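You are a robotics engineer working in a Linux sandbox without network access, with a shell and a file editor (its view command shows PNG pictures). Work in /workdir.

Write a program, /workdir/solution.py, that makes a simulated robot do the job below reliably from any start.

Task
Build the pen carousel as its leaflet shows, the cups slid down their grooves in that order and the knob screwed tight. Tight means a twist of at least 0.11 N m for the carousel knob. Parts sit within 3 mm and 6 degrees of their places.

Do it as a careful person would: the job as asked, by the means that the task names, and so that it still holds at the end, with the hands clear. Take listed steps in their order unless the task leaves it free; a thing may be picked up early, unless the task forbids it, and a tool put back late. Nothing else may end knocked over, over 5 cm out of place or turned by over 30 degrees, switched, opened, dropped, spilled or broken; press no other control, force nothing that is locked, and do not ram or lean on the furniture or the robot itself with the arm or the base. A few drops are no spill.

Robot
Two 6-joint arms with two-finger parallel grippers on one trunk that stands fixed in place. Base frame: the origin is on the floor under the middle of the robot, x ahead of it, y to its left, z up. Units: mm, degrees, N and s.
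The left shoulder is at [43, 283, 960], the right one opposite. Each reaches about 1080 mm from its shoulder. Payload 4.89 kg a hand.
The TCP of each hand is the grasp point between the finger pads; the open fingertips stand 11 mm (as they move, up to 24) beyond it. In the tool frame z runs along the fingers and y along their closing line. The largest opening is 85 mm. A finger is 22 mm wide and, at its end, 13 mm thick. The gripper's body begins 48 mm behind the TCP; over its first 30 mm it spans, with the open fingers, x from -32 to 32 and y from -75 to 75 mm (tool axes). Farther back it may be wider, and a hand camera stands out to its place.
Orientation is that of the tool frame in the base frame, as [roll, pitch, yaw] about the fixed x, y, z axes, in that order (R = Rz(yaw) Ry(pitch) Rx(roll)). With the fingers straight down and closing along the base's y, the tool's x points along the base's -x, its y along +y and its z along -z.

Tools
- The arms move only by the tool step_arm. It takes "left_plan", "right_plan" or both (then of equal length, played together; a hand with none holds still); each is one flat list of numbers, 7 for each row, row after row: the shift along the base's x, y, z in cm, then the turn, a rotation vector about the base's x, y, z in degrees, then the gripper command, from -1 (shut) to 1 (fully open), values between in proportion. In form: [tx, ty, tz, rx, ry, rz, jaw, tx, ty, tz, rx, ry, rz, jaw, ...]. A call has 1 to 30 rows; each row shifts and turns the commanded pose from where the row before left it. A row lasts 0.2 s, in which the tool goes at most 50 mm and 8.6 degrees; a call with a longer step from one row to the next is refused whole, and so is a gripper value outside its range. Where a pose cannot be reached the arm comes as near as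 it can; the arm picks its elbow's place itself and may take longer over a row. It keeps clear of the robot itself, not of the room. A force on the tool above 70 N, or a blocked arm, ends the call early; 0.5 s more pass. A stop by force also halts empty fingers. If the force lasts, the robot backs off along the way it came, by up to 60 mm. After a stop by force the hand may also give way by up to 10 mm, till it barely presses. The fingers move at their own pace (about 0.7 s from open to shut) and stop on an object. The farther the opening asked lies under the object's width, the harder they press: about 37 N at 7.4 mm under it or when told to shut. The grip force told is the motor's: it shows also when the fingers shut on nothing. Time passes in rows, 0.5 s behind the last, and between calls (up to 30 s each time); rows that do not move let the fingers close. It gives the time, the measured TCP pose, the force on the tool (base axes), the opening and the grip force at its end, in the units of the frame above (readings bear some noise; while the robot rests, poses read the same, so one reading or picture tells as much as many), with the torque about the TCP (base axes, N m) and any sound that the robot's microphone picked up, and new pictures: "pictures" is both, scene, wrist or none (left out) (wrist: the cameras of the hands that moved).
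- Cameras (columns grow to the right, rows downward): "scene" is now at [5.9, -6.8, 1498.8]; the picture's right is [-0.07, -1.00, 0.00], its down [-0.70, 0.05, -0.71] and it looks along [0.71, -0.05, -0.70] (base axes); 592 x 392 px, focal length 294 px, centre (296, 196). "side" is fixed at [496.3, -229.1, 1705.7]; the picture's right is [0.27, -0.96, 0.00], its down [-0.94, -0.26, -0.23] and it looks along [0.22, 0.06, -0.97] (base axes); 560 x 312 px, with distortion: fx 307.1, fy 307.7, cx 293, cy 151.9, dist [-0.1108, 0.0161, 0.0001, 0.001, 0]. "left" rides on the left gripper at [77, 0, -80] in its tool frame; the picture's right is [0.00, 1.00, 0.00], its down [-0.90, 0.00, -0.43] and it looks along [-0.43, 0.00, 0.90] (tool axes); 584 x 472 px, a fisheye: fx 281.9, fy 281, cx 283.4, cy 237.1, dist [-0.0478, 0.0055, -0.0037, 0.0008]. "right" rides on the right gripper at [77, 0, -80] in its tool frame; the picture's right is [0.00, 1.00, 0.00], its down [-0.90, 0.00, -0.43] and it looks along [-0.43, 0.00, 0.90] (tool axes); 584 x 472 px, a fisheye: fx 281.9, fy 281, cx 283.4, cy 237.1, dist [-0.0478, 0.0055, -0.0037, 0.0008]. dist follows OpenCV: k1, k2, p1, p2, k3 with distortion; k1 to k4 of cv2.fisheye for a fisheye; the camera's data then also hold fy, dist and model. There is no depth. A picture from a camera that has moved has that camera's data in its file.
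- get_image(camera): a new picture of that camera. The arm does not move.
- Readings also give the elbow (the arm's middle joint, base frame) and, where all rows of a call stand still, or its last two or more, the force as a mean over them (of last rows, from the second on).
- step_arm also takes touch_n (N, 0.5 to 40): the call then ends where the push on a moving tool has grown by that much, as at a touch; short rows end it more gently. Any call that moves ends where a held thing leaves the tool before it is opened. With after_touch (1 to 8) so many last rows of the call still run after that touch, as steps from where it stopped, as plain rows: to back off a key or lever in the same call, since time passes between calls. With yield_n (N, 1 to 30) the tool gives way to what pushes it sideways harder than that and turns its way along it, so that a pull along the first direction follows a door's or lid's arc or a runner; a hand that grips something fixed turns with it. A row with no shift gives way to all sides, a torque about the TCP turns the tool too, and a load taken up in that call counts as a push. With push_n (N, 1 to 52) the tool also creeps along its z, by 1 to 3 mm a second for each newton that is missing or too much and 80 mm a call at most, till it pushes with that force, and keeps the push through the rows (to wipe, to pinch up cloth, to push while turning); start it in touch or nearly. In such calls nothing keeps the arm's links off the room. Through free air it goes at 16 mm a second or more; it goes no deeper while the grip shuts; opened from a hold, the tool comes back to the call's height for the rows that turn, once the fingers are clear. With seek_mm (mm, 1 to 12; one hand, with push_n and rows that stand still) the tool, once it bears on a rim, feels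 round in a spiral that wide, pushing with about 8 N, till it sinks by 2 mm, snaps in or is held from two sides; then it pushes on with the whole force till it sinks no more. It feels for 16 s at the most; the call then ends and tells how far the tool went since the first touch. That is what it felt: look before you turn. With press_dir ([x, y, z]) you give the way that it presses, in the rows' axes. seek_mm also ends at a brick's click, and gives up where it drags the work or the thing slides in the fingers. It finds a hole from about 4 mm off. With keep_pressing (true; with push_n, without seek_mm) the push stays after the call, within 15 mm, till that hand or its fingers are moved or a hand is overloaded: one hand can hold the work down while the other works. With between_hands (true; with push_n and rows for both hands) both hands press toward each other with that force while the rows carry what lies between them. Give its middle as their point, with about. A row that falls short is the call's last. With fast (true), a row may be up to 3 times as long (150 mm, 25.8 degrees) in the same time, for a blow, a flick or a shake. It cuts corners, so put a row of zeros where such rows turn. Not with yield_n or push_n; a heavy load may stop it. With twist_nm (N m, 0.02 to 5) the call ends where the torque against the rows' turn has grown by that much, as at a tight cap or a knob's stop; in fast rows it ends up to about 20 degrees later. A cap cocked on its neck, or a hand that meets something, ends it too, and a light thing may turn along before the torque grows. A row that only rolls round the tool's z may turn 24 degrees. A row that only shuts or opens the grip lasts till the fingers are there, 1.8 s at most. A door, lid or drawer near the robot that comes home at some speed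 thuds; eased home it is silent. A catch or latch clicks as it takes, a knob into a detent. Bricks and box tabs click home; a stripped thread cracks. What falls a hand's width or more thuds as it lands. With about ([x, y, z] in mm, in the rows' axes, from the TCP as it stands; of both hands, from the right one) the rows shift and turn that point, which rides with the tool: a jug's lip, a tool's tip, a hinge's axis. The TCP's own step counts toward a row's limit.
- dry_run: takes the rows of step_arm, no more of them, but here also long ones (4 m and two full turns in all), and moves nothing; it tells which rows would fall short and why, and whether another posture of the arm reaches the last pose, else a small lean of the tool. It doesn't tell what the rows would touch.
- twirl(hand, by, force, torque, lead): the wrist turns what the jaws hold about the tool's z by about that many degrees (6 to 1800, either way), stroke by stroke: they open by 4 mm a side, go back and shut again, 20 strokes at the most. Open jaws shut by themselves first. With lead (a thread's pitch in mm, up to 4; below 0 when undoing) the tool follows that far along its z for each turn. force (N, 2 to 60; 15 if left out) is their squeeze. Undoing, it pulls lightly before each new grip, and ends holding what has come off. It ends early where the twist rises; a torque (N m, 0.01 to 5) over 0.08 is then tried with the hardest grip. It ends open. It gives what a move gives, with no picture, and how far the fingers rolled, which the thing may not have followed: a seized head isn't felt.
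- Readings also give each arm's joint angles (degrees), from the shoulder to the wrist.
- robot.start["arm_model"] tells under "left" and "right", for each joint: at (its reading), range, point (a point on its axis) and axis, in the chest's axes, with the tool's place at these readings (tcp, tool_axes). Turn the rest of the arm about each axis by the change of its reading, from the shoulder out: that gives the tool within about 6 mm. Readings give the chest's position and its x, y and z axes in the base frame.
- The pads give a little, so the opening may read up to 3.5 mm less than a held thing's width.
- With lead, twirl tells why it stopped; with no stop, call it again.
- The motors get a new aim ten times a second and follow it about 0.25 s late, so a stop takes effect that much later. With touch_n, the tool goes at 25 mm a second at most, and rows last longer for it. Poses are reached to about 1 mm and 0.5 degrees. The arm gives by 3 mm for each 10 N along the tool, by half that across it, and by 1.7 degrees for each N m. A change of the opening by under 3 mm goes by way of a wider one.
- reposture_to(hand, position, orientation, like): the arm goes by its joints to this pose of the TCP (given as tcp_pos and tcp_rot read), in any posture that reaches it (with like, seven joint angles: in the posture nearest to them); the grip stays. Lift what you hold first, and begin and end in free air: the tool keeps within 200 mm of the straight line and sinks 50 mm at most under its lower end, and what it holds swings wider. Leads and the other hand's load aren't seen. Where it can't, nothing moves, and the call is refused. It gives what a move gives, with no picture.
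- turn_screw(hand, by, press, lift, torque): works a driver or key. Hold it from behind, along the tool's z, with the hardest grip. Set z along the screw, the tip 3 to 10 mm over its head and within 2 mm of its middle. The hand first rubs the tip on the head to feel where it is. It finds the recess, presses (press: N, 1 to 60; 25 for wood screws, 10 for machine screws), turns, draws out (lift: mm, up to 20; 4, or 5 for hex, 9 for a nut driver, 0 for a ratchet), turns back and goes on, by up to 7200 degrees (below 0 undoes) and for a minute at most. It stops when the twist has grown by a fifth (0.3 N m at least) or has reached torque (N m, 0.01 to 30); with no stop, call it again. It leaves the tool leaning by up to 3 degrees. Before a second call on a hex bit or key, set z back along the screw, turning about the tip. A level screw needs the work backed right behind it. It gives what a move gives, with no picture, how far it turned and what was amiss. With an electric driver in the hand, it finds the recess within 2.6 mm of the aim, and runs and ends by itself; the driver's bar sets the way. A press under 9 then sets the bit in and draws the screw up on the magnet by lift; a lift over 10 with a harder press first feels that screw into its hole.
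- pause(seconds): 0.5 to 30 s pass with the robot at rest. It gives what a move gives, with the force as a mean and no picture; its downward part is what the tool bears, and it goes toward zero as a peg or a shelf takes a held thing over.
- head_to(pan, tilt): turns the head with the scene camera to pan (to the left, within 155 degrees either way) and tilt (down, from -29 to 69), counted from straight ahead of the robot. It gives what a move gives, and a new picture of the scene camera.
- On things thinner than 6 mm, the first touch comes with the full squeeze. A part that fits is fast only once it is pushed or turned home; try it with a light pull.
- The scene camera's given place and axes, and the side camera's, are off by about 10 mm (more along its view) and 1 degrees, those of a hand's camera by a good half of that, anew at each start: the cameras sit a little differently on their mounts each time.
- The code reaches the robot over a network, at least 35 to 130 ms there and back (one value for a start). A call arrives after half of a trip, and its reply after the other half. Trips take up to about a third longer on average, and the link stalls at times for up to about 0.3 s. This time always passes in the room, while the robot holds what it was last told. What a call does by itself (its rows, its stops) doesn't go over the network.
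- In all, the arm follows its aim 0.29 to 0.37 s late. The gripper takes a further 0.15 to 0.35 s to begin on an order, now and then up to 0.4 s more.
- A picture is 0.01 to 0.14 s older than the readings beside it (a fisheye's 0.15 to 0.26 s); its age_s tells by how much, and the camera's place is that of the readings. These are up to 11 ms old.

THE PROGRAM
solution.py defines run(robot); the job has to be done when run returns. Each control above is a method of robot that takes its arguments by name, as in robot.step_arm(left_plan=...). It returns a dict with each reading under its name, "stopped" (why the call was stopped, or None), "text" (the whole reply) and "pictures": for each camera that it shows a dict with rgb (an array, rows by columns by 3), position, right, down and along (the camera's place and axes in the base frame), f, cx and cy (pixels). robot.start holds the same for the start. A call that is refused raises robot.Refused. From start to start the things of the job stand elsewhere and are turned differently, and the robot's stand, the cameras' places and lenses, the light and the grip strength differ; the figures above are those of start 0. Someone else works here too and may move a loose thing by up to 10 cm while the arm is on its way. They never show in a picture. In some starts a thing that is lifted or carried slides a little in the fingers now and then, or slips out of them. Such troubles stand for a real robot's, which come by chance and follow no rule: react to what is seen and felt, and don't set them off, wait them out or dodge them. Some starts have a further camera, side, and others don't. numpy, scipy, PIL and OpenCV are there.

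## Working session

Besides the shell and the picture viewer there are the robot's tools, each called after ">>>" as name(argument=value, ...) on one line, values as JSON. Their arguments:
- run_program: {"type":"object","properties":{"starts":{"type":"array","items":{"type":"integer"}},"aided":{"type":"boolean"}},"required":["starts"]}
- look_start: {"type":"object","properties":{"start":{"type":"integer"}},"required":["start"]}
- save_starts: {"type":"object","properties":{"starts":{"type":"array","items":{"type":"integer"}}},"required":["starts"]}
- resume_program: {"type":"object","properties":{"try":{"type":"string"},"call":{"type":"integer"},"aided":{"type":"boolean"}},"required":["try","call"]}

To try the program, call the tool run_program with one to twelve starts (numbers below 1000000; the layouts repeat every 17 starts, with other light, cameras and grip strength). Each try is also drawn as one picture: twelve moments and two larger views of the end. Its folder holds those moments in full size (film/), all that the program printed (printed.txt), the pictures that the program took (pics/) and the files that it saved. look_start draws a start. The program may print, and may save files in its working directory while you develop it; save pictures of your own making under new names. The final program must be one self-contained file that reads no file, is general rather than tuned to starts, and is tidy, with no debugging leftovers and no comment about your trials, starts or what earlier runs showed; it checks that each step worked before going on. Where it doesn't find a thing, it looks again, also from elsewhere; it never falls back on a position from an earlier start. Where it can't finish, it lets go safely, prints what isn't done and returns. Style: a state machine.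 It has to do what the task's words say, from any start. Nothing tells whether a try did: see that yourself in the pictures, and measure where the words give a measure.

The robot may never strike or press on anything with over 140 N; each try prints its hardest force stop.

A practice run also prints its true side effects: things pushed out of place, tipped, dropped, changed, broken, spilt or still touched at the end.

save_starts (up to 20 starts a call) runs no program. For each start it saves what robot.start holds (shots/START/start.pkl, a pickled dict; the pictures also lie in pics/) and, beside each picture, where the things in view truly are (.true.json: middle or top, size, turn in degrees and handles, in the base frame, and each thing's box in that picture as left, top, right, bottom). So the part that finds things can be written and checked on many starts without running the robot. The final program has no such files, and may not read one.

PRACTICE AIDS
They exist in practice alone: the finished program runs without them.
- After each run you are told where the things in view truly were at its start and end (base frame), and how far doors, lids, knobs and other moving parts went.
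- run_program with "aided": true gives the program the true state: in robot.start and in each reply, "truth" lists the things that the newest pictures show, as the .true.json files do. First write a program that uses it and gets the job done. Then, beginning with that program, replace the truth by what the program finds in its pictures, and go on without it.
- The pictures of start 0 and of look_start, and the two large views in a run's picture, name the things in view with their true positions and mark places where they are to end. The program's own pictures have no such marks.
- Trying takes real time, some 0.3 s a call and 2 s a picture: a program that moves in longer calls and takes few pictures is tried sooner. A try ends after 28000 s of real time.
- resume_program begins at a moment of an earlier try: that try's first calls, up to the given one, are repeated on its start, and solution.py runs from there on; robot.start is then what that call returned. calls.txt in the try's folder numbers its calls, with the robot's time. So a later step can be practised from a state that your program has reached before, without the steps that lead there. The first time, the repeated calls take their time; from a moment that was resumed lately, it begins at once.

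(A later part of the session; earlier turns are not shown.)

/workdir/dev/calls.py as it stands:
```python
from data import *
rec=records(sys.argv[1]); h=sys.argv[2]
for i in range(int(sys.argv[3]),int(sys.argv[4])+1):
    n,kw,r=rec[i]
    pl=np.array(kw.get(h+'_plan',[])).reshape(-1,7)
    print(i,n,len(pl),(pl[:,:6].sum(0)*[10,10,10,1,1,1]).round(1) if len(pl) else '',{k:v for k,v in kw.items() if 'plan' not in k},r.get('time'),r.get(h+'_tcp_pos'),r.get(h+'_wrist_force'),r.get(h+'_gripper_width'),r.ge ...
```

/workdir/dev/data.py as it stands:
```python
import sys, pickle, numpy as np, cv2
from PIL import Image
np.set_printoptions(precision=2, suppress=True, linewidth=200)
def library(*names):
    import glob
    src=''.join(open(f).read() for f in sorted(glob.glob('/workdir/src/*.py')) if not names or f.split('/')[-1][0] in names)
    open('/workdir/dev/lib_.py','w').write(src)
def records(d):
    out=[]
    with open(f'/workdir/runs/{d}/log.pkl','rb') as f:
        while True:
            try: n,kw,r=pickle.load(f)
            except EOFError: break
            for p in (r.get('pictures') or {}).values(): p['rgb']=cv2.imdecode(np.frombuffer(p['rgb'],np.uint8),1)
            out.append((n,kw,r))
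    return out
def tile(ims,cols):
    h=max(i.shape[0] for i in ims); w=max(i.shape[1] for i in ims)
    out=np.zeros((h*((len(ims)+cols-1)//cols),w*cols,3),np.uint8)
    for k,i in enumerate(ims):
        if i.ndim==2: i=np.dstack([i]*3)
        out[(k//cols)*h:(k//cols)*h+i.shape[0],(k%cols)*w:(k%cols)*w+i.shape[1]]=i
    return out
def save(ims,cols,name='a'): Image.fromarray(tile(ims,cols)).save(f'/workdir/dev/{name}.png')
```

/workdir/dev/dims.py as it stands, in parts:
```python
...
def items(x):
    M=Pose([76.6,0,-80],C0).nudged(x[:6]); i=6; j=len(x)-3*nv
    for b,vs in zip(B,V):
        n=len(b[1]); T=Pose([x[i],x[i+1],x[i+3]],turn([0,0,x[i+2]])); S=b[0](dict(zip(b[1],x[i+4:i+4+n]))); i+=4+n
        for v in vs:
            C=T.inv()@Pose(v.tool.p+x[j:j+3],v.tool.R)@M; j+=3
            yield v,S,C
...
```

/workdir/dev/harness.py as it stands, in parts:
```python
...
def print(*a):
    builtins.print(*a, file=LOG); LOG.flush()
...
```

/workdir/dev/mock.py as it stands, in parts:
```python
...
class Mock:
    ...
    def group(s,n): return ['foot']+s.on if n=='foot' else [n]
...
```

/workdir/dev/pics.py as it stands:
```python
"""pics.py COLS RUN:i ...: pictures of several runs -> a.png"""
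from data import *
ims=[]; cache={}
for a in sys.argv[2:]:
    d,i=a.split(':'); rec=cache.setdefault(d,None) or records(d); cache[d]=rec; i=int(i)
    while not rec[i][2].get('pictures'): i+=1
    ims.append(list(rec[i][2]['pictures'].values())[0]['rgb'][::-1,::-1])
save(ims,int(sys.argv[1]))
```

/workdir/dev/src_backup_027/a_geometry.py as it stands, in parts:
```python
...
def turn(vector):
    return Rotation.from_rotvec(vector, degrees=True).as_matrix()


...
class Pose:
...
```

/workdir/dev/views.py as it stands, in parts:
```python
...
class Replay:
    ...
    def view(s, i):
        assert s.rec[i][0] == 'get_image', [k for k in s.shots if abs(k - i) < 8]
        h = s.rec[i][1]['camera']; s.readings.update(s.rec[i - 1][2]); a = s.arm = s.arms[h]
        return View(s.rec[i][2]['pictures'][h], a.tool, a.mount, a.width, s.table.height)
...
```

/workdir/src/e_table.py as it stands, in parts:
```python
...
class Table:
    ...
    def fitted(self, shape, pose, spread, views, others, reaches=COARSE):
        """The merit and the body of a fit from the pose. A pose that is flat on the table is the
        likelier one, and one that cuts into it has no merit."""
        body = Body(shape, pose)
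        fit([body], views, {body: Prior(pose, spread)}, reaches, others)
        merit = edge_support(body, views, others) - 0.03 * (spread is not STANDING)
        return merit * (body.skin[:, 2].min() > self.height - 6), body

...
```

```bash
cd /workdir; cat > /tmp/v3.py <<'E'
import sys; sys.path.insert(0,'/workdir/dev')
import views as V, numpy as np, time
for run, idx, p, flipped in (('023_start5', (238,264), [796.1,10.4,756.0], True), ('022_start12', (413,), [954.,6.5,756.], True)):
    R = V.Replay(run); T = R.table
    k = R.part['knob']
    for i in idx:
        v = R.view(i)
        for n in R.part: R.part[n].lost = n != 'knob'
        down = V.Pose([p[0],p[1],T.height+V.KNOB_HEIGHT], V.turn([180,0,0])); up = V.Pose([p[0],p[1],T.height])
        print(run, i, 'down %.2f' % T.fitted(k.plain, down, V.TUMBLED, [v], [])[0], 'up %.2f' % T.fitted(k.plain, up, V.STANDING, [v], [])[0])
E
python3 /tmp/v3.py
```

```text
023_start5 238 down 0.65 up 0.47
023_start5 264 down 0.68 up 0.53
022_start12 413 down 0.63 up 0.34
```

```bash
cd /workdir; cat build.sh; cat dev/extra.py | wc -l; ./build.sh; python3 -c "import ast;ast.parse(open('solution.py').read())"
```

```text
#!/bin/bash
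# build.sh [final]: joins src/*.py (and the dev harness) into solution.py
cd /workdir
if [ "$1" = final ]; then cat src/*.py > solution.py; else cat src/*.py dev/harness.py dev/extra.py > solution.py 2>/dev/null; fi
python3 -m pyflakes solution.py 2>/dev/null | grep -v "imported but unused\|redefinition"
python3 -m py_compile solution.py && wc -l solution.py
0
2026 solution.py
```

>>> run_program(starts=[154,162,163,164,165,166,167,168,169,170,171,172])

```text
start 154: the program ran to its end; ended at 758 s after 316 calls; force stops 0; side effects: none; picture: runs/028_start154/film.png
truly, at the start (base frame, mm): carousel foot middle [753.0, -27.0, 805.0], turned -94.0 degrees; bearing ring middle [617.0, -29.0, 734.0], turned 50.0 degrees; carousel turntable middle [833.0, 172.0, 786.0], turned -89.0 degrees; red pen cup middle [661.0, -270.0, 780.0], turned 118.0 degrees; yellow pen cup middle [639.0, -179.0, 774.0], turned 109.0 degrees; teal pen cup middle [804.0, -166.0, 768.0], turned 174.0 degrees; blue pen cup middle [892.0, -335.0, 762.0], turned -179.0 degrees; carousel knob middle [695.0, 158.0, 743.0], turned -102.0 degrees; teal washi tape roll middle [670.0, 300.0, 742.0], turned -90.0 degrees; yellow washi tape roll middle [780.0, 305.0, 737.0], turned -90.0 degrees; tape stand middle [710.0, 430.0, 761.0], turned -90.0 degrees; pink washi tape roll middle [860.0, 390.0, 737.0], turned -90.0 degrees
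truly, at the end (base frame, mm): carousel foot middle [753.0, -27.0, 805.0], turned -94.0 degrees; bearing ring middle [753.0, -27.0, 750.0], turned 59.0 degrees; carousel turntable middle [753.0, -27.0, 811.0], turned -106.0 degrees; red pen cup middle [767.0, 19.0, 810.0], turned 74.0 degrees; yellow pen cup middle [707.0, -13.0, 804.0], turned 164.0 degrees; teal pen cup middle [741.0, -73.0, 798.0], turned -106.0 degrees; blue pen cup middle [800.0, -39.0, 792.0], turned -15.0 degrees; carousel knob middle [753.0, -27.0, 881.0], turned -114.0 degrees; tape spindle middle [730.0, 570.0, 783.0], turned -90.0 degrees; tape stand middle [710.0, 430.0, 761.0], turned -90.0 degrees; teal washi tape roll middle [670.0, 300.0, 742.0], turned -90.0 degrees
built 7 t 758.0

start 162: the program ran to its end; ended at 608 s after 274 calls; force stops 0; side effects: none; picture: runs/028_start162/film.png
truly, at the start (base frame, mm): carousel foot middle [749.0, -46.0, 805.0], turned -80.0 degrees; bearing ring middle [628.0, 76.0, 734.0], turned -78.0 degrees; carousel turntable middle [798.0, 149.0, 786.0], turned -96.0 degrees; red pen cup middle [881.0, -9.0, 780.0], turned -48.0 degrees; yellow pen cup middle [787.0, -333.0, 774.0], turned 29.0 degrees; teal pen cup middle [655.0, -261.0, 768.0], turned -99.0 degrees; blue pen cup middle [835.0, -217.0, 762.0], turned 79.0 degrees; carousel knob middle [665.0, 211.0, 743.0], turned -113.0 degrees; teal washi tape roll middle [670.0, 300.0, 742.0], turned -90.0 degrees; yellow washi tape roll middle [780.0, 305.0, 737.0], turned -90.0 degrees; tape stand middle [710.0, 430.0, 761.0], turned -90.0 degrees
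truly, at the end (base frame, mm): carousel foot middle [749.0, -46.0, 805.0], turned -87.0 degrees; bearing ring middle [749.0, -46.0, 750.0], turned -108.0 degrees; carousel turntable middle [748.0, -47.0, 811.0], turned -125.0 degrees; red pen cup middle [788.0, -74.0, 810.0], turned -35.0 degrees; yellow pen cup middle [775.0, -7.0, 804.0], turned 55.0 degrees; teal pen cup middle [709.0, -19.0, 798.0], turned 145.0 degrees; blue pen cup middle [720.0, -87.0, 792.0], turned -125.0 degrees; carousel knob middle [749.0, -46.0, 881.0], turned -148.0 degrees; tape spindle middle [730.0, 570.0, 783.0], turned -90.0 degrees; tape stand middle [710.0, 430.0, 761.0], turned -90.0 degrees; teal washi tape roll middle [670.0, 300.0, 742.0], turned -90.0 degrees
built 7 t 608.2

start 163: the program ran to its end; ended at 958 s after 455 calls; force stops 0; side effects: none; picture: runs/028_start163/film.png
truly, at the start (base frame, mm): carousel foot middle [845.0, -143.0, 805.0], turned -67.0 degrees; bearing ring middle [637.0, 21.0, 734.0], turned 153.0 degrees; carousel turntable middle [782.0, 84.0, 786.0], turned -74.0 degrees; red pen cup middle [837.0, -307.0, 780.0], turned -60.0 degrees; yellow pen cup middle [627.0, 129.0, 774.0], turned 10.0 degrees; teal pen cup middle [674.0, -198.0, 768.0], turned 72.0 degrees; blue pen cup middle [691.0, -302.0, 762.0], turned 156.0 degrees; carousel knob middle [640.0, 223.0, 743.0], turned -158.0 degrees; teal washi tape roll middle [670.0, 300.0, 742.0], turned -90.0 degrees; yellow washi tape roll middle [780.0, 305.0, 737.0], turned -90.0 degrees; tape stand middle [710.0, 430.0, 761.0], turned -90.0 degrees; pink washi tape roll middle [860.0, 390.0, 737.0], turned -90.0 degrees; tape spindle middle [730.0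, 570.0, 783.0], turned -90.0 degrees
truly, at the end (base frame, mm): carousel foot middle [828.0, -222.0, 805.0], turned -67.0 degrees; bearing ring middle [828.0, -222.0, 750.0], turned 148.0 degrees; carousel turntable middle [828.0, -222.0, 811.0], turned -98.0 degrees; red pen cup middle [821.0, -269.0, 810.0], turned -98.0 degrees; yellow pen cup middle [876.0, -228.0, 804.0], turned -6.0 degrees; teal pen cup middle [834.0, -174.0, 798.0], turned 82.0 degrees; blue pen cup middle [779.0, -216.0, 792.0], turned 174.0 degrees; carousel knob middle [828.0, -222.0, 881.0], turned -85.0 degrees; tape spindle middle [730.0, 570.0, 783.0], turned -90.0 degrees; tape stand middle [710.0, 430.0, 761.0], turned -90.0 degrees; teal washi tape roll middle [670.0, 300.0, 742.0], turned -90.0 degrees
built 7 t 957.5

start 164: the program ran to its end; ended at 641 s after 286 calls; force stops 0; side effects: none; picture: runs/028_start164/film.png
truly, at the start (base frame, mm): carousel foot middle [662.0, -70.0, 805.0], turned 33.0 degrees; bearing ring middle [717.0, -249.0, 734.0], turned -177.0 degrees; carousel turntable middle [813.0, 151.0, 786.0], turned -158.0 degrees; red pen cup middle [829.0, -117.0, 780.0], turned -110.0 degrees; yellow pen cup middle [903.0, -224.0, 774.0], turned 104.0 degrees; teal pen cup middle [805.0, -310.0, 768.0], turned -131.0 degrees; blue pen cup middle [641.0, -254.0, 762.0], turned 120.0 degrees; carousel knob middle [665.0, 179.0, 743.0], turned -122.0 degrees; teal washi tape roll middle [670.0, 300.0, 742.0], turned -90.0 degrees; yellow washi tape roll middle [780.0, 305.0, 737.0], turned -90.0 degrees; tape stand middle [710.0, 430.0, 761.0], turned -90.0 degrees; pink washi tape roll middle [860.0, 390.0, 737.0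], turned -90.0 degrees; blue washi tape roll middle [860.0, 475.0, 740.0], turned -90.0 degrees; tape spindle middle [730.0, 570.0, 783.0], turned -90.0 degrees; tape stand leaflet middle [1039.0, 430.0, 863.0], turned -90.0 degrees; spindle cap middle [850.0, 560.0, 739.0], turned -90.0 degrees
truly, at the end (base frame, mm): carousel foot middle [662.0, -70.0, 805.0], turned 31.0 degrees; bearing ring middle [662.0, -70.0, 750.0], turned 144.0 degrees; carousel turntable middle [662.0, -69.0, 811.0], turned 179.0 degrees; red pen cup middle [661.0, -118.0, 810.0], turned -93.0 degrees; yellow pen cup middle [710.0, -70.0, 804.0], turned -1.0 degrees; teal pen cup middle [664.0, -20.0, 798.0], turned 87.0 degrees; blue pen cup middle [614.0, -68.0, 792.0], turned 179.0 degrees; carousel knob middle [662.0, -70.0, 881.0], turned -15.0 degrees; tape spindle middle [730.0, 570.0, 783.0], turned -90.0 degrees; tape stand middle [710.0, 430.0, 761.0], turned -90.0 degrees; teal washi tape roll middle [670.0, 300.0, 742.0], turned -90.0 degrees
built 7 t 641.5

start 165: the program ran to its end; ended at 723 s after 339 calls; force stops 0; side effects: none; picture: runs/028_start165/film.png
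truly, at the start (base frame, mm): carousel foot middle [730.0, -60.0, 805.0], turned -90.0 degrees; bearing ring middle [906.0, -113.0, 734.0], turned -145.0 degrees; carousel turntable middle [841.0, 122.0, 786.0], turned -91.0 degrees; red pen cup middle [652.0, -367.0, 780.0], turned 61.0 degrees; yellow pen cup middle [660.0, -226.0, 774.0], turned -62.0 degrees; teal pen cup middle [855.0, -203.0, 768.0], turned -77.0 degrees; blue pen cup middle [737.0, -398.0, 762.0], turned 9.0 degrees; carousel knob middle [625.0, 6.0, 743.0], turned 180.0 degrees; teal washi tape roll middle [670.0, 300.0, 742.0], turned -90.0 degrees; yellow washi tape roll middle [780.0, 305.0, 737.0], turned -90.0 degrees; tape stand middle [710.0, 430.0, 761.0], turned -90.0 degrees; pink washi tape roll middle [860.0, 390.0, 737.0], turned -90.0 degrees
truly, at the end (base frame, mm): carousel foot middle [730.0, -60.0, 805.0], turned -90.0 degrees; bearing ring middle [730.0, -60.0, 750.0], turned -151.0 degrees; carousel turntable middle [730.0, -61.0, 811.0], turned -121.0 degrees; red pen cup middle [755.0, -19.0, 810.0], turned 59.0 degrees; yellow pen cup middle [688.0, -36.0, 804.0], turned 149.0 degrees; teal pen cup middle [705.0, -103.0, 798.0], turned -120.0 degrees; blue pen cup middle [771.0, -86.0, 792.0], turned -30.0 degrees; carousel knob middle [730.0, -60.0, 881.0], turned -179.0 degrees; tape spindle middle [730.0, 570.0, 783.0], turned -90.0 degrees; tape stand middle [710.0, 430.0, 761.0], turned -90.0 degrees; teal washi tape roll middle [670.0, 300.0, 742.0], turned -90.0 degrees
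built 7 t 723.1

start 166: the program ran to its end; ended at 698 s after 312 calls; force stops 0; side effects: none; picture: runs/028_start166/film.png
truly, at the start (base frame, mm): carousel foot middle [790.0, -99.0, 805.0], turned 63.0 degrees; bearing ring middle [952.0, -19.0, 734.0], turned -2.0 degrees; carousel turntable middle [874.0, 106.0, 786.0], turned 177.0 degrees; red pen cup middle [851.0, -259.0, 780.0], turned 66.0 degrees; yellow pen cup middle [735.0, -391.0, 774.0], turned 110.0 degrees; teal pen cup middle [934.0, -356.0, 768.0], turned -83.0 degrees; blue pen cup middle [827.0, -346.0, 762.0], turned 80.0 degrees; carousel knob middle [738.0, 128.0, 743.0], turned 104.0 degrees; teal washi tape roll middle [720.0, 300.0, 742.0], turned -90.0 degrees
truly, at the end (base frame, mm): carousel foot middle [790.0, -99.0, 805.0], turned 63.0 degrees; bearing ring middle [790.0, -99.0, 750.0], turned -15.0 degrees; carousel turntable middle [791.0, -100.0, 811.0], turned -180.0 degrees; red pen cup middle [791.0, -51.0, 810.0], turned 90.0 degrees; yellow pen cup middle [742.0, -100.0, 804.0], turned -180.0 degrees; teal pen cup middle [790.0, -148.0, 798.0], turned -91.0 degrees; blue pen cup middle [839.0, -99.0, 792.0], turned 1.0 degrees; carousel knob middle [790.0, -99.0, 881.0], turned 94.0 degrees; tape spindle middle [780.0, 570.0, 783.0], turned -90.0 degrees; tape stand middle [760.0, 430.0, 761.0], turned -90.0 degrees
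built 7 t 698.2

start 167: the program ran to its end; ended at 637 s after 283 calls; force stops 0; side effects: none; picture: runs/028_start167/film.png
truly, at the start (base frame, mm): carousel foot middle [743.0, -62.0, 805.0], turned 2.0 degrees; bearing ring middle [665.0, 204.0, 734.0], turned -91.0 degrees; carousel turntable middle [815.0, 135.0, 786.0], turned -70.0 degrees; red pen cup middle [895.0, -30.0, 780.0], turned 17.0 degrees; yellow pen cup middle [737.0, -224.0, 774.0], turned 43.0 degrees; teal pen cup middle [878.0, -159.0, 768.0], turned -161.0 degrees; blue pen cup middle [721.0, -306.0, 762.0], turned -7.0 degrees; carousel knob middle [603.0, 41.0, 743.0], turned 115.0 degrees; teal washi tape roll middle [670.0, 300.0, 742.0], turned -90.0 degrees; yellow washi tape roll middle [780.0, 305.0, 737.0], turned -90.0 degrees
truly, at the end (base frame, mm): carousel foot middle [743.0, -62.0, 805.0], turned -3.0 degrees; bearing ring middle [743.0, -62.0, 750.0], turned -111.0 degrees; carousel turntable middle [743.0, -61.0, 811.0], turned -94.0 degrees; red pen cup middle [791.0, -65.0, 810.0], turned -5.0 degrees; yellow pen cup middle [747.0, -13.0, 804.0], turned 85.0 degrees; teal pen cup middle [694.0, -59.0, 798.0], turned 177.0 degrees; blue pen cup middle [740.0, -109.0, 792.0], turned -94.0 degrees; carousel knob middle [743.0, -62.0, 881.0], turned 96.0 degrees; tape spindle middle [730.0, 570.0, 783.0], turned -90.0 degrees; tape stand middle [710.0, 430.0, 761.0], turned -90.0 degrees; teal washi tape roll middle [670.0, 300.0, 742.0], turned -90.0 degrees
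built 7 t 637.1

start 168: the program ran to its end; ended at 994 s after 586 calls; force stops 0; side effects: none; picture: runs/028_start168/film.png
truly, at the start (base frame, mm): carousel foot middle [889.0, -59.0, 805.0], turned 93.0 degrees; bearing ring middle [719.0, -61.0, 734.0], turned 63.0 degrees; carousel turntable middle [907.0, 149.0, 786.0], turned -75.0 degrees; red pen cup middle [991.0, -202.0, 780.0], turned 123.0 degrees; yellow pen cup middle [739.0, 39.0, 774.0], turned 69.0 degrees; teal pen cup middle [780.0, -186.0, 768.0], turned 33.0 degrees; blue pen cup middle [746.0, -331.0, 762.0], turned 108.0 degrees; carousel knob middle [750.0, 109.0, 743.0], turned -175.0 degrees; teal washi tape roll middle [770.0, 300.0, 742.0], turned -90.0 degrees; tape stand middle [810.0, 430.0, 761.0], turned -90.0 degrees; yellow washi tape roll middle [880.0, 305.0, 737.0], turned -90.0 degrees
truly, at the end (base frame, mm): carousel foot middle [826.0, -128.0, 805.0], turned 93.0 degrees; bearing ring middle [827.0, -127.0, 750.0], turned 58.0 degrees; carousel turntable middle [826.0, -128.0, 811.0], turned -46.0 degrees; red pen cup middle [860.0, -162.0, 810.0], turned -46.0 degrees; yellow pen cup middle [861.0, -94.0, 804.0], turned 44.0 degrees; teal pen cup middle [793.0, -93.0, 798.0], turned 134.0 degrees; blue pen cup middle [225.0, -160.0, 28.0], turned -48.0 degrees; carousel knob middle [750.0, 109.0, 743.0], turned -175.0 degrees
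built 5 t 994.2

start 169: the program ran to its end; ended at 669 s after 296 calls; force stops 0; side effects: none; picture: runs/028_start169/film.png
truly, at the start (base frame, mm): carousel foot middle [749.0, -198.0, 805.0], turned -95.0 degrees; bearing ring middle [922.0, -202.0, 734.0], turned 134.0 degrees; carousel turntable middle [846.0, 67.0, 786.0], turned 3.0 degrees; red pen cup middle [781.0, -416.0, 780.0], turned 122.0 degrees; yellow pen cup middle [912.0, -308.0, 774.0], turned -6.0 degrees; teal pen cup middle [670.0, 2.0, 768.0], turned 81.0 degrees; blue pen cup middle [692.0, -325.0, 762.0], turned -59.0 degrees; carousel knob middle [695.0, 115.0, 743.0], turned 147.0 degrees; teal washi tape roll middle [720.0, 200.0, 742.0], turned -90.0 degrees; yellow washi tape roll middle [830.0, 205.0, 737.0], turned -90.0 degrees; tape stand middle [760.0, 330.0, 761.0], turned -90.0 degrees; pink washi tape roll middle [910.0, 290.0, 737.0], turned -90.0 degrees
truly, at the end (base frame, mm): carousel foot middle [749.0, -198.0, 805.0], turned -98.0 degrees; bearing ring middle [748.0, -197.0, 750.0], turned 113.0 degrees; carousel turntable middle [749.0, -198.0, 811.0], turned -2.0 degrees; red pen cup middle [751.0, -149.0, 810.0], turned 89.0 degrees; yellow pen cup middle [701.0, -196.0, 804.0], turned 178.0 degrees; teal pen cup middle [748.0, -246.0, 798.0], turned -92.0 degrees; blue pen cup middle [797.0, -199.0, 792.0], turned -3.0 degrees; carousel knob middle [749.0, -198.0, 881.0], turned 134.0 degrees; tape spindle middle [780.0, 470.0, 783.0], turned -90.0 degrees
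built 7 t 669.0

start 170: the program ran to its end; ended at 669 s after 302 calls; force stops 0; side effects: none; picture: runs/028_start170/film.png
truly, at the start (base frame, mm): carousel foot middle [734.0, -96.0, 805.0], turned -98.0 degrees; bearing ring middle [623.0, 72.0, 734.0], turned -10.0 degrees; carousel turntable middle [804.0, 123.0, 786.0], turned -73.0 degrees; red pen cup middle [725.0, -291.0, 780.0], turned -96.0 degrees; yellow pen cup middle [849.0, -241.0, 774.0], turned 151.0 degrees; teal pen cup middle [904.0, -85.0, 768.0], turned 76.0 degrees; blue pen cup middle [639.0, -237.0, 762.0], turned -132.0 degrees; carousel knob middle [654.0, 199.0, 743.0], turned 172.0 degrees; teal washi tape roll middle [670.0, 300.0, 742.0], turned -90.0 degrees; yellow washi tape roll middle [780.0, 305.0, 737.0], turned -90.0 degrees; tape stand middle [710.0, 430.0, 761.0], turned -90.0 degrees
truly, at the end (base frame, mm): carousel foot middle [734.0, -96.0, 805.0], turned -98.0 degrees; bearing ring middle [735.0, -96.0, 750.0], turned -16.0 degrees; carousel turntable middle [734.0, -96.0, 811.0], turned -91.0 degrees; red pen cup middle [733.0, -144.0, 810.0], turned -91.0 degrees; yellow pen cup middle [782.0, -96.0, 804.0], turned -1.0 degrees; teal pen cup middle [734.0, -48.0, 798.0], turned 89.0 degrees; blue pen cup middle [685.0, -96.0, 792.0], turned 180.0 degrees; carousel knob middle [734.0, -96.0, 881.0], turned -82.0 degrees; tape spindle middle [730.0, 570.0, 783.0], turned -90.0 degrees; tape stand middle [710.0, 430.0, 761.0], turned -90.0 degrees; teal washi tape roll middle [670.0, 300.0, 742.0], turned -90.0 degrees
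built 7 t 668.7

start 171: the program ran to its end; ended at 678 s after 290 calls; force stops 0; side effects: none; picture: runs/028_start171/film.png
truly, at the start (base frame, mm): carousel foot middle [753.0, -26.0, 805.0], turned -94.0 degrees; bearing ring middle [617.0, -29.0, 734.0], turned 50.0 degrees; carousel turntable middle [833.0, 172.0, 786.0], turned -89.0 degrees; red pen cup middle [662.0, -270.0, 780.0], turned 118.0 degrees; yellow pen cup middle [639.0, -178.0, 774.0], turned 109.0 degrees; teal pen cup middle [804.0, -166.0, 768.0], turned 174.0 degrees; blue pen cup middle [892.0, -335.0, 762.0], turned -179.0 degrees; carousel knob middle [694.0, 158.0, 743.0], turned -102.0 degrees; teal washi tape roll middle [670.0, 300.0, 742.0], turned -90.0 degrees; yellow washi tape roll middle [780.0, 305.0, 737.0], turned -90.0 degrees; tape stand middle [710.0, 430.0, 761.0], turned -90.0 degrees
truly, at the end (base frame, mm): carousel foot middle [753.0, -26.0, 805.0], turned -94.0 degrees; bearing ring middle [753.0, -26.0, 750.0], turned 44.0 degrees; carousel turntable middle [753.0, -27.0, 811.0], turned -109.0 degrees; red pen cup middle [770.0, 19.0, 810.0], turned 70.0 degrees; yellow pen cup middle [708.0, -10.0, 804.0], turned 161.0 degrees; teal pen cup middle [738.0, -73.0, 798.0], turned -108.0 degrees; blue pen cup middle [800.0, -43.0, 792.0], turned -19.0 degrees; carousel knob middle [753.0, -26.0, 881.0], turned 10.0 degrees; tape spindle middle [730.0, 570.0, 783.0], turned -90.0 degrees; tape stand middle [710.0, 430.0, 761.0], turned -90.0 degrees; teal washi tape roll middle [670.0, 300.0, 742.0], turned -90.0 degrees
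built 7 t 678.1

start 172: the program ran to its end; ended at 697 s after 303 calls; force stops 0; side effects: none; picture: runs/028_start172/film.png
truly, at the start (base frame, mm): carousel foot middle [757.0, -63.0, 805.0], turned -87.0 degrees; bearing ring middle [768.0, -205.0, 734.0], turned -56.0 degrees; carousel turntable middle [821.0, 136.0, 786.0], turned -72.0 degrees; red pen cup middle [669.0, -271.0, 780.0], turned 169.0 degrees; yellow pen cup middle [644.0, -190.0, 774.0], turned -94.0 degrees; teal pen cup middle [910.0, -135.0, 768.0], turned -108.0 degrees; blue pen cup middle [834.0, -301.0, 762.0], turned 10.0 degrees; carousel knob middle [682.0, 63.0, 743.0], turned 87.0 degrees; teal washi tape roll middle [670.0, 300.0, 742.0], turned -90.0 degrees; yellow washi tape roll middle [780.0, 305.0, 737.0], turned -90.0 degrees; tape stand middle [710.0, 430.0, 761.0], turned -90.0 degrees
truly, at the end (base frame, mm): carousel foot middle [757.0, -63.0, 805.0], turned -87.0 degrees; bearing ring middle [757.0, -63.0, 750.0], turned -32.0 degrees; carousel turntable middle [757.0, -63.0, 811.0], turned -92.0 degrees; red pen cup middle [755.0, -111.0, 810.0], turned -92.0 degrees; yellow pen cup middle [805.0, -66.0, 804.0], turned -2.0 degrees; teal pen cup middle [759.0, -15.0, 798.0], turned 88.0 degrees; blue pen cup middle [709.0, -62.0, 792.0], turned 178.0 degrees; carousel knob middle [757.0, -63.0, 881.0], turned -123.0 degrees; tape spindle middle [730.0, 570.0, 783.0], turned -90.0 degrees; tape stand middle [710.0, 430.0, 761.0], turned -90.0 degrees; teal washi tape roll middle [670.0, 300.0, 742.0], turned -90.0 degrees
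built 7 t 696.8
```

```bash
cd /workdir; grep -n "teal cup is in" runs/028_start168/trace.txt; awk '/teal cup is in its place/{f=1} f' runs/028_start168/trace.txt | cut -c1-220 | head -50; grep -n "left the tool\|does not sit\|not where" runs/028_start168/trace.txt | cut -c1-150; python3 dev/judge.py 028 | grep -v vantage | grep -v mounts=True | cut -c1-200 | head -60
```

```text
170:The teal cup is in its place.
The teal cup is in its place.
[321 t=550] examine right []
   track blue cup True [0.82 0.73] [ 744.7  -327.95  729.4 ]  [ 0.5 -1.6 -1.2 -0.7 -1.7 -3.1 -3.5 -3.9]
   plan right blue cup mounts=True cost 34 lean 0->0 roll 112->-146 from [ 745. -328.  729.] to [ 790. -163.  760.] cpu 0.1
[326 t=558] approach right blue cup
   track blue cup True [0.77 0.73] [ 744.87 -328.98  729.92]  [ 0.9 -2.  -1.2 -1.1 -1.9 -4.1 -4.1 -4.9]
[330 t=562] take right blue cup
   # 331 step_arm 5  [745.1, -329.5, 794.6] F [-0.7, -0.1, -0.9] M [0.03, -0.04, 0.02] 
[336 t=570] carry right blue cup
   load True [0.76 0.72] at [-2.66  1.8  82.31] step [-0.85 -1.75  0.9  -2.72  0.82 -1.2 ] w 50.1 
   vantage load at [ 776. -181.  816.] goal [ 790. -163.  760.] from [ 745. -329.  730.]
carry: the blue cup does not sit in the fingers as it did
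[343 t=585] recover right blue cup
   plan right blue cup mounts=False cost 6 lean 1->3 roll -145->-134 from [ 776. -181.  816.] to [ 742. -286.  730.] cpu 0.4
[343 t=585] carry right blue cup
carry: stopped in row 5 (right hand): the held thing left the tool; the commanded pose is now the measured one
[344 t=588] recover right blue cup
   # 345 ['heard: thud']
[346 t=590] seek right ['blue cup']
   seated blue cup False [0.76 0.72] [-0.03  0.01 -2.92  0.06  0.06 -1.42]
   track blue cup False [ 0. -1.] [ 757.29 -235.72  814.94]  [ 0.9 -2.  -1.2 -1.1 -1.9 -4.1 -4.1 -4.9]
   locate blue cup False
   seated blue cup False [ 0.29 -1.  ] [ 0.14  0.35 -2.6   0.36 -0.26 -3.03]
   track blue cup False [ 0.03 -1.  ] [ 757.29 -235.72  814.94]  [ 0.9 -2.  -1.2 -1.1 -1.9 -4.1 -4.1 -4.9]
   locate blue cup False
   seated blue cup False [-0.08 -1.  ] [ 0.1   0.01 -1.16  0.4   0.14 -2.26]
   track blue cup False [ 0.06 -1.  ] [ 757.29 -235.72  814.94]  [ 0.9 -2.  -1.2 -1.1 -1.9 -4.1 -4.1 -4.9]
   locate blue cup False
   seated blue cup False [-0.09 -1.  ] [-0.04  0.8  -1.31 -0.36  0.35 -1.02]
   track blue cup False [ 0.08 -1.  ] [ 757.29 -235.72  814.94]  [ 0.9 -2.  -1.2 -1.1 -1.9 -4.1 -4.1 -4.9]
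   locate blue cup False
   seated blue cup False [-0.04 -1.  ] [ 0.3   0.25 -1.09  1.08  0.02 -1.43]
   track blue cup False [ 0.02 -1.  ] [ 757.29 -235.72  814.94]  [ 0.9 -2.  -1.2 -1.1 -1.9 -4.1 -4.1 -4.9]
   locate blue cup False
[406 t=679] seek left ['blue cup']
   seated blue cup False [ 0.25 -1.  ] [ 0.    0.03 -4.54 -0.13 -0.01  0.03]
   track blue cup False [ 0.22 -1.  ] [ 757.29 -235.72  814.94]  [ 0.9 -2.  -1.2 -1.1 -1.9 -4.1 -4.1 -4.9]
   locate blue cup False
   seated blue cup False [ 0.22 -1.  ] [ 0.27 -0.14 -4.42 -0.13  0.71 -1.53]
   track blue cup False [ 0.03 -1.  ] [ 757.29 -235.72  814.94]  [ 0.9 -2.  -1.2 -1.1 -1.9 -4.1 -4.1 -4.9]
   locate blue cup False
   seated blue cup False [ 0.26 -1.  ] [ 0.29 -0.03 -3.19 -0.49  0.28 -0.66]
   track blue cup False [ 0.04 -1.  ] [ 757.29 -235.72  814.94]  [ 0.9 -2.  -1.2 -1.1 -1.9 -4.1 -4.1 -4.9]
   locate blue cup False
   seated blue cup False [-0.07 -1.  ] [ 0.36 -0.16 -0.92 -0.62  0.41 -0.5 ]
   track blue cup False [-0.05 -1.  ] [ 757.29 -235.72  814.94]  [ 0.9 -2.  -1.2 -1.1 -1.9 -4.1 -4.1 -4.9]
   locate blue cup False
   seated blue cup False [-0.01 -1.  ] [ 0.2   0.11 -0.34  0.2  -0.07 -0.59]
   track blue cup False [ 0.03 -1.  ] [ 757.29 -235.72  814.94]  [ 0.9 -2.  -1.2 -1.1 -1.9 -4.1 -4.1 -4.9]
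   locate blue cup False
82:carry: stopped in row 3 (right hand): the held thing left the tool; the commanded pose is now the measured one
181:carry: the blue cup does not sit in the fingers as it did
185:carry: stopped in row 5 (right hand): the held thing left the tool; the commanded pose is now the measured one
== 028_start154 END t=758 calls 
   44 The ring is not where it was.
   102 carry: stopped in row 2 (left hand): the held thing left the tool; the commanded pose is now the measured one
   probes ring:2.8,6.4 turn:6.4 red:6.8 yell:6.0 teal:6.9 blue:6.1 knob:5.6 examine 2
== 028_start162 END t=608 calls 
   probes ring:7.7 turn:2.0,7.1 red:6.3 yell:6.4 teal:6.0 blue:6.3 knob:6.2 examine 2
== 028_start163 END t=958 calls 
   0 plan right foot mounts=False cost 21 lean 0->0 roll -116->-116 from [ 845. -143.  730.] to [ 828. -140.  730.] cpu 1.0
   110 carry: the turntable does not sit in the fingers as it did
   115 plan right turntable mounts=False cost 1 lean 1->1 roll 82->78 from [693.  -5. 901.] to [780.  88. 730.] cpu 0.1
   123 seated turntable False [0.45 0.56] [-0.08 -0.03 -0.08  0.   -0.19 -0.01]
   198 carry: stopped in row 12 (right hand): the held thing left the tool; the commanded pose is now the measured one
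   220 carry: stopped in row 3 (right hand): the held thing left the tool; the commanded pose is now the measured one
   223 seated yellow cup False [0.8  0.79] [-0.04 -0.06  2.37  0.16 -0.22 -0.31]
   223 seated yellow cup False [ 0.4 -1. ] [ 0.13 -0.04  2.5  -0.44 -0.11 -0.63]
   232 plan right foot mounts=False cost 23 lean 0->0 roll 110->116 from [ 828. -140.  731.] to [ 828. -224.  730.] cpu 5.3
   246 carry: stopped in row 4 (right hand): the held thing left the tool; the commanded pose is now the measured one
   249 plan right foot mounts=False cost 23 lean 0->0 roll 45->51 from [ 830. -138.  730.] to [ 828. -224.  730.] cpu 6.1
   267 plan right yellow cup mounts=False cost 85 lean 45->15 roll -103->-118 from [854.   7. 753.] to [807. -32. 730.] cpu 1.8
   269 The yellow cup is not where it was.
   280 plan left yellow cup mounts=False cost 17 lean 0->0 roll 13->13 from [856.  26. 730.] to [807.  40. 730.] cpu 1.1
   306 seated yellow cup False [0.82 0.8 ] [ 0.16  0.09  2.34 -0.12  0.44 -0.28]
   probes ring:7.3 turn:6.6 red:6.3 yell:6.8 teal:6.4 blue:6.8 knob:3.1 examine 6
== 028_start164 END t=642 calls 
   probes ring:6.7 turn:5.9 red:6.3 yell:6.4 teal:6.1 blue:5.1 knob:5.8 examine 3
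== 028_start165 END t=723 calls 
   83 carry: the turntable does not sit in the fingers as it did
   90 plan left turntable mounts=False cost 0 lean 0->0 roll 76->71 from [818.  74. 881.] to [768. 112. 729.] cpu 0.1
   98 seated turntable False [0.78 0.44] [-0.14 -0.15 -0.04 -0.27  0.62  0.57]
   273 plan right knob mounts=False cost 69 lean 12->12 roll -59->-63 from [625.   6. 729.] to [708. 100. 729.] cpu 8.6
   probes ring:8.9 turn:6.1 red:6.3 yell:6.8 teal:6.3 blue:7.1 knob:6.0 examine 4
== 028_start166 END t=698 calls 
   73 seated ring False [0.78 0.23] [ 0.07 -0.22  0.61  0.03 -0.33  0.  ]
   probes ring:8.3 turn:2.6,6.7 red:7.2 yell:6.9 teal:6.4 blue:6.6 knob:6.5 examine 6
== 028_start167 END t=637 calls 
   75 The turntable is not where it was.
   probes ring:7.6 turn:8.3 red:8.0 yell:4.8 teal:2.3,7.4 blue:5.1 knob:6.0 examine 1
== 028_start168 END t=994 calls 
   0 plan right teal cup mounts=False cost 11 lean 0->0 roll 25->1 from [ 783. -185.  730.] to [ 819. -296.  730.] cpu 0.7
   63 plan right foot mounts=False cost 45 lean 12->12 roll -119->-115 from [889. -59. 730.] to [ 828. -128.  730.] cpu 1.1
   154 plan right red cup mounts=False cost 85 lean 12->12 roll -152->36 from [ 989. -199.  730.] to [ 734. -250.  730.] cpu 2.1
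   171 carry: stopped in row 3 (right hand): the held thing left the tool; the commanded pose is now the measured one
   193 plan right red cup mounts=False cost 149 lean 33->57 roll -91->85 from [1004. -244.  755.] to [ 935. -299.  730.] cpu 1.9
   336 carry: the blue cup does not sit in the fingers as it did
   343 plan right blue cup mounts=False cost 6 lean 1->3 roll -145->-134 from [ 776. -181.  816.] to [ 742. -286.  730.] cpu 0.4
   343 carry: stopped in row 5 (right hand): the held thing left the tool; the commanded pose is now the measured one
   344 # 345 ['heard: thud']
   346 seated blue cup False [0.76 0.72] [-0.03  0.01 -2.92  0.06  0.06 -1.42]
   525 seated blue cup False [ 0.65 -1.  ] [ 0.07  0.   -4.63  0.09  0.26 -0.11]
   525 The blue cup cannot be found.
   525 Not done: the blue cup is not in its place.
   probes ring:7.9 turn:7.1 red:6.9 yell:7.5 teal:6.6 examine 8
== 028_start169 END t=669 calls 
   141 plan right yellow cup mounts=False cost 24 lean 0->0 roll 85->-90 from [ 915. -309.  730.] to [ 909. -308.  730.] cpu 1.5
   probes ring:8.8 turn:7.8 red:5.8 yell:5.6 teal:7.5 blue:6.1 knob:5.6 examine 4
== 028_start170 END t=669 calls 
   168 plan right teal cup mounts=False cost 40 lean 12->12 roll 65->89 from [905. -82. 730.] to [ 852. -233.  730.] cpu 1.6
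   probes ring:9.5 turn:7.4 red:7.9 yell:8.2 teal:7.1 blue:5.9 knob:1.7 examine 2
== 028_start171 END t=678 calls 
   probes ring:7.6 turn:7.1 red:6.5 yell:6.6 teal:4.9 blue:6.7 knob:1.3 examine 5
```

View /workdir/runs/028_start168/film.png

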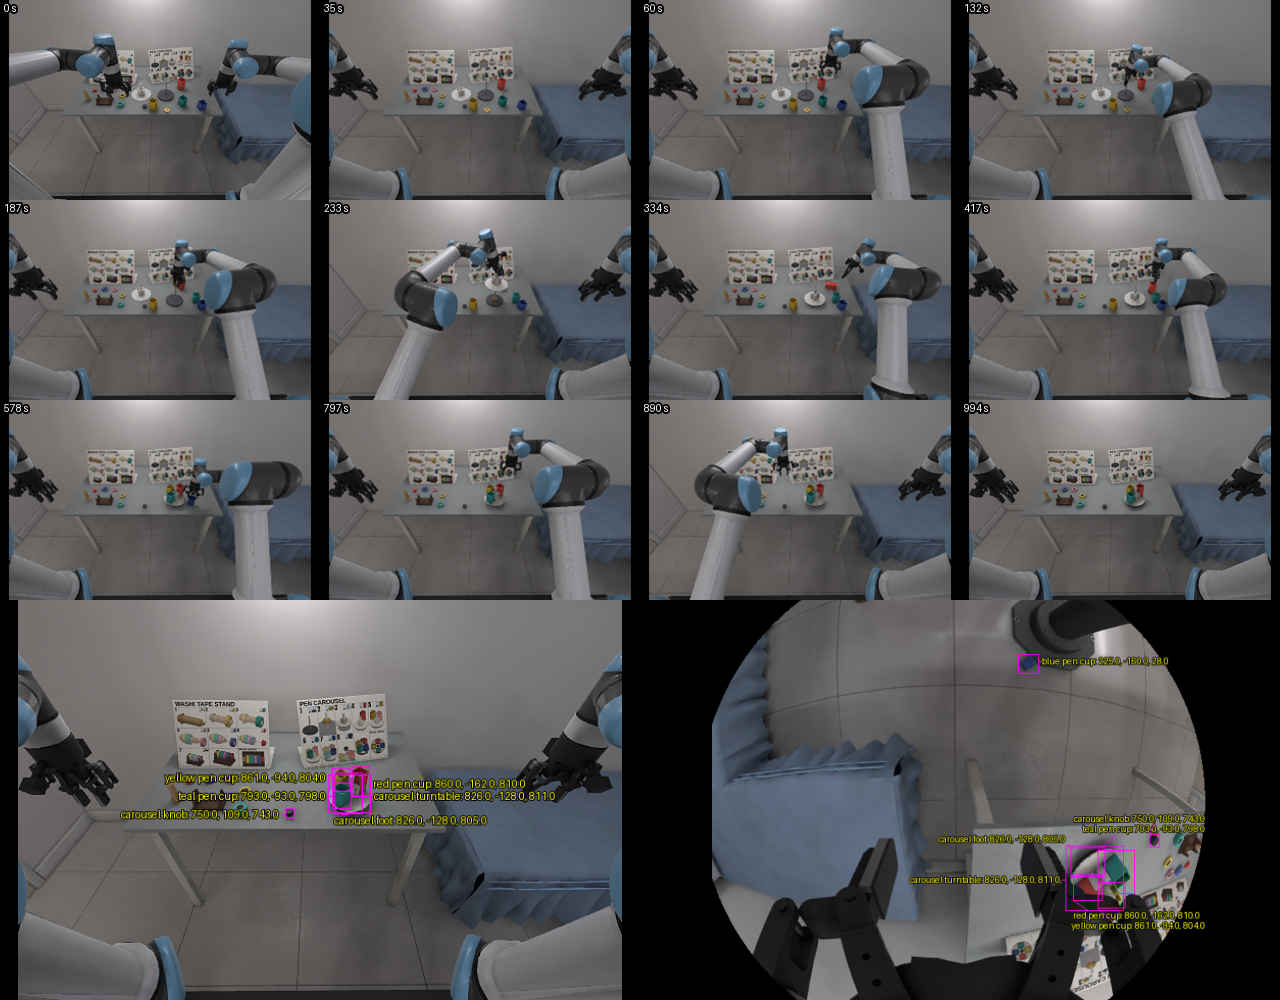

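```bash
cd /workdir; cat > /tmp/st.py <<'E'
import re, glob, collections, numpy as np
takes=collections.Counter(); outs=collections.Counter(); slides=collections.defaultdict(list); ev=[]
exp={'red cup':100,'yellow cup':88,'teal cup':76,'blue cup':64}
for f in sorted(glob.glob('runs/02[4-9]_*/trace.txt')):
    part=None; e=[]
    for l in open(f):
        m=re.match(r'\[\d+ t=\d+\] take \w+ (.*)',l)
        if m: part=m.group(1).strip(); takes[part]+=1; last=None
        if 'left the tool' in l: outs[part]+=1; e.append(part[:4]+':OUT')
        m=re.match(r'\s+load (\w+) \[.*?\] at \[(.*?)\]',l)
        if m and part:
            p=np.array(m.group(2).split(),float)
            base={'ring':24.5,'turntable':98.9,'knob':27.,**{k:v+2 for k,v in exp.items()}}.get(part)
            if base and abs(p[0])<6:
                if p[2]-base>4 and last is None or last is not None and p[2]-last>4: slides[part].append(round(p[2]-(last or base))); e.append(part[:4]+':%d'%slides[part][-1])
                last=p[2]
    if e: print(f[5:17], e)
for k in takes: print(k, takes[k], 'outs', outs[k], 'slides', slides[k])
E
python3 /tmp/st.py
```

```text
024_start118 ['red :7']
024_start120 ['blue:OUT']
024_start124 ['yell:OUT', 'yell:4', 'blue:12']
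024_start125 ['red :8']
025_start131 ['ring:OUT', 'ring:4', 'yell:OUT']
025_start132 ['ring:OUT']
025_start134 ['ring:OUT']
025_start136 ['teal:OUT']
025_start138 ['red :6', 'yell:4', 'blue:17']
026_start137 ['ring:OUT', 'red :5', 'red :4', 'blue:4']
026_start139 ['teal:OUT']
026_start140 ['ring:OUT']
026_start142 ['red :14', 'red :7']
026_start145 ['yell:OUT']
027_start152 ['red :7', 'yell:8']
027_start153 ['ring:OUT', 'red :OUT']
027_start154 ['yell:OUT']
027_start156 ['teal:OUT']
027_start158 ['red :6']
028_start154 ['ring:5', 'turn:OUT']
028_start163 ['turn:21', 'yell:OUT', 'yell:OUT', 'foot:OUT']
028_start165 ['turn:20']
028_start167 ['yell:6']
028_start168 ['red :OUT', 'blue:16', 'blue:OUT']
028_start172 ['teal:OUT']
ring 63 outs 6 slides [4, 5]
turntable 61 outs 1 slides [21, 20]
red cup 68 outs 2 slides [7, 8, 6, 5, 4, 14, 7, 7, 6]
yellow cup 69 outs 6 slides [4, 4, 8, 6]
teal cup 68 outs 4 slides []
blue cup 61 outs 2 slides [12, 17, 4, 16]
knob 60 outs 0 slides []
foot 15 outs 1 slides []
```

```bash
cd /workdir; python3 dev/calls.py 028_start168 right 332 348 | cut -c1-250; python3 dev/pics.py 2 028_start168:343 028_start168:348
```

```text
332 step_arm 1 [-0.1  0.5 -1.   0.1 -0.  -0.4] {} 565.2 [745.1, -328.3, 793.6] [0.2, 0.1, -1.3] 67.2 0.1 
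333 step_arm 1 [-0.1 -0.4 -0.2  0.1 -0.   0. ] {} 566.0 [744.2, -328.6, 793.6] [-0.4, -0.6, -0.7] 67.2 0.0 
334 step_arm 1 [ 0.6 -0.2 -0.2 -0.2 -0.1  0. ] {} 566.8 [744.2, -328.6, 793.6] [0.4, -0.6, -0.1] 67.2 0.0 
335 step_arm 1 [0. 0. 0. 0. 0. 0.] {} 568.8 [744.3, -328.7, 793.6] [0.0, 0.1, 2.7] 50.1 27.8 
336 step_arm 5 [0. 0. 8. 0. 0. 0.] {} 570.5 [744.4, -329.9, 800.7] [0.1, -0.1, -0.7] 50.1 27.6 
337 step_arm 1 [ 0.  0. 12.  0.  0.  0.] {} 574.2 [744.4, -329.8, 811.7] [-0.6, -0.6, -0.8] 50.1 0.3 
338 step_arm 16 [  47.3   72.4    0.     0.    -0.1 -126. ] {} 578.1 [791.7, -255.9, 812.3] [0.5, -0.2, -0.4] 50.1 28.4 
339 step_arm 4 [ 0.  0. 84.  0.  0.  0.] {} 579.5 [794.9, -256.9, 897.0] [0.3, -0.5, -0.8] 50.1 27.5 
340 step_arm 15 [ -14.8   80.5    0.    -0.1    0.  -118.1] {} 583.1 [777.3, -176.5, 896.7] [-0.2, 0.3, -0.6] 50.1 27.9 
341 step_arm 1 [ 0.   0.   1.7 -0.   0.  -0. ] {} 584.0 [777.3, -176.9, 898.6] [-0.1, -0.1, -0.2] 50.1 28.3 
342 pause 0  {'seconds': 0.5} 585.0 [777.3, -176.9, 898.5] [0.2, -0.3, -0.7] 50.1 27.4 
343 get_image 0  {'camera': 'right'} None None None None None 
344 step_arm 6 [ -35.8 -110.6    0.     2.7   -0.8    1.2] {} 587.5 [757.4, -234.3, 897.3] [-0.3, -0.4, 0.0] 0.2 20.1 stopped in row 5 (right hand): the held thing left the tool; the comma
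345 step_arm 1 [0. 0. 0. 0. 0. 0.] {} 589.1 [757.7, -234.8, 897.6] [0.5, -0.3, 0.0] 67.5 0.1 
346 step_arm 3 [ 0.  0. 60.  0.  0.  0.] {} 590.4 [757.7, -234.5, 957.8] [0.7, 0.7, 1.0] 67.5 0.2 
347 pause 0  {'seconds': 0.5} 591.5 [757.4, -234.3, 957.7] [-0.1, -0.2, 0.5] 67.5 0.1 
348 get_image 0  {'camera': 'right'} None None None None None 
```

View /workdir/dev/a.png

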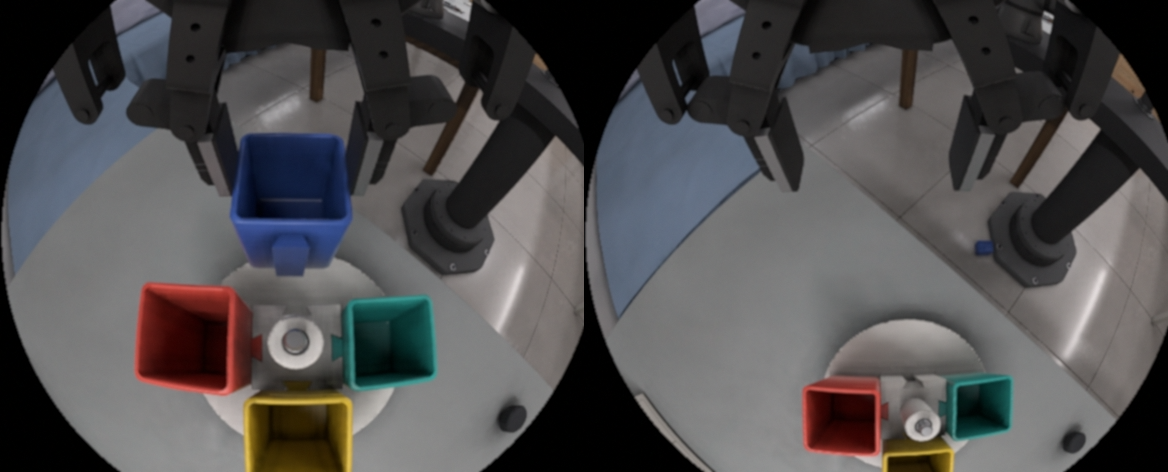

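```bash
cd /workdir; cat > /tmp/st2.py <<'E'
import re, glob
for f in sorted(glob.glob('runs/02[4-9]_*/trace.txt')):
    L=open(f).read().split('\n')
    for i,l in enumerate(L):
        if 'left the tool' in l:
            out=[]
            for m in L[i+1:i+12]:
                g=re.match(r'\s+(track|locate) (.*?) (True|False) (?:\[.*?\] )?(\[.*?\])( tilt \d+)?',m)
                if g and (g.group(2)!='foot' or not out):
                    out.append('%s %s %s %s%s'%(g.group(1),g.group(2)[:4],g.group(3)[0],[round(float(x)) for x in g.group(4)[1:-1].split()], g.group(5) or ''))
                    if g.group(3)=='True': break
            print(f[5:17], l.split(':')[0], out[0], '|', out[-1] if len(out)>1 else '')
E
python3 /tmp/st2.py
```

```text
024_start120 carry track blue F [769, -221, 754] | locate blue T [799, -203, 729] tilt 0
024_start124 carry track yell F [900, -248, 820] | locate yell T [901, -247, 730] tilt 0
025_start131 carry track ring F [775, -59, 835] | locate ring T [771, -54, 746] tilt 0
025_start131 carry track yell F [676, -205, 775] | locate yell T [663, -226, 731] tilt 0
025_start132 carry track ring F [901, -89, 751] | locate ring T [941, -43, 730] tilt 0
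025_start134 carry track ring F [720, -62, 785] | locate ring T [720, -60, 730] tilt 0
025_start136 carry track teal F [852, -231, 749] | locate teal T [874, -148, 729] tilt 0
026_start137 carry track ring F [657, -64, 870] | locate ring T [654, -65, 730] tilt 0
026_start139 carry track teal F [824, -169, 755] | locate teal T [826, -187, 730] tilt 0
026_start140 carry track ring F [844, -108, 806] | locate ring T [848, -113, 729] tilt 0
026_start145 carry track yell F [790, -332, 786] | locate yell T [838, -445, 755] tilt 90
027_start153 carry track ring F [624, 72, 762] | locate ring T [623, 70, 730] tilt 0
027_start153 carry track red  F [730, -230, 785] | locate red  T [728, -275, 756] tilt 90
027_start154 carry track yell F [656, -114, 835] | locate yell T [641, -132, 753] tilt 63
027_start156 carry track teal F [762, -194, 753] | locate teal T [785, -189, 730] tilt 2
028_start154 carry track turn F [799, 65, 774] | track turn F [799, 65, 774]
028_start163 carry track yell F [854, -5, 754] | locate yell T [849, 16, 730] tilt 0
028_start163 carry track yell F [846, 16, 785] | locate yell T [854, 6, 752] tilt 62
028_start163 carry track foot F [827, -141, 821] | 
028_start168 carry track red  F [981, -202, 785] | locate red  T [983, -337, 762] tilt 89
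028_start168 carry track blue F [757, -236, 815] | track blue F [757, -236, 815]
028_start172 carry track teal T [911, -137, 730] | 
```

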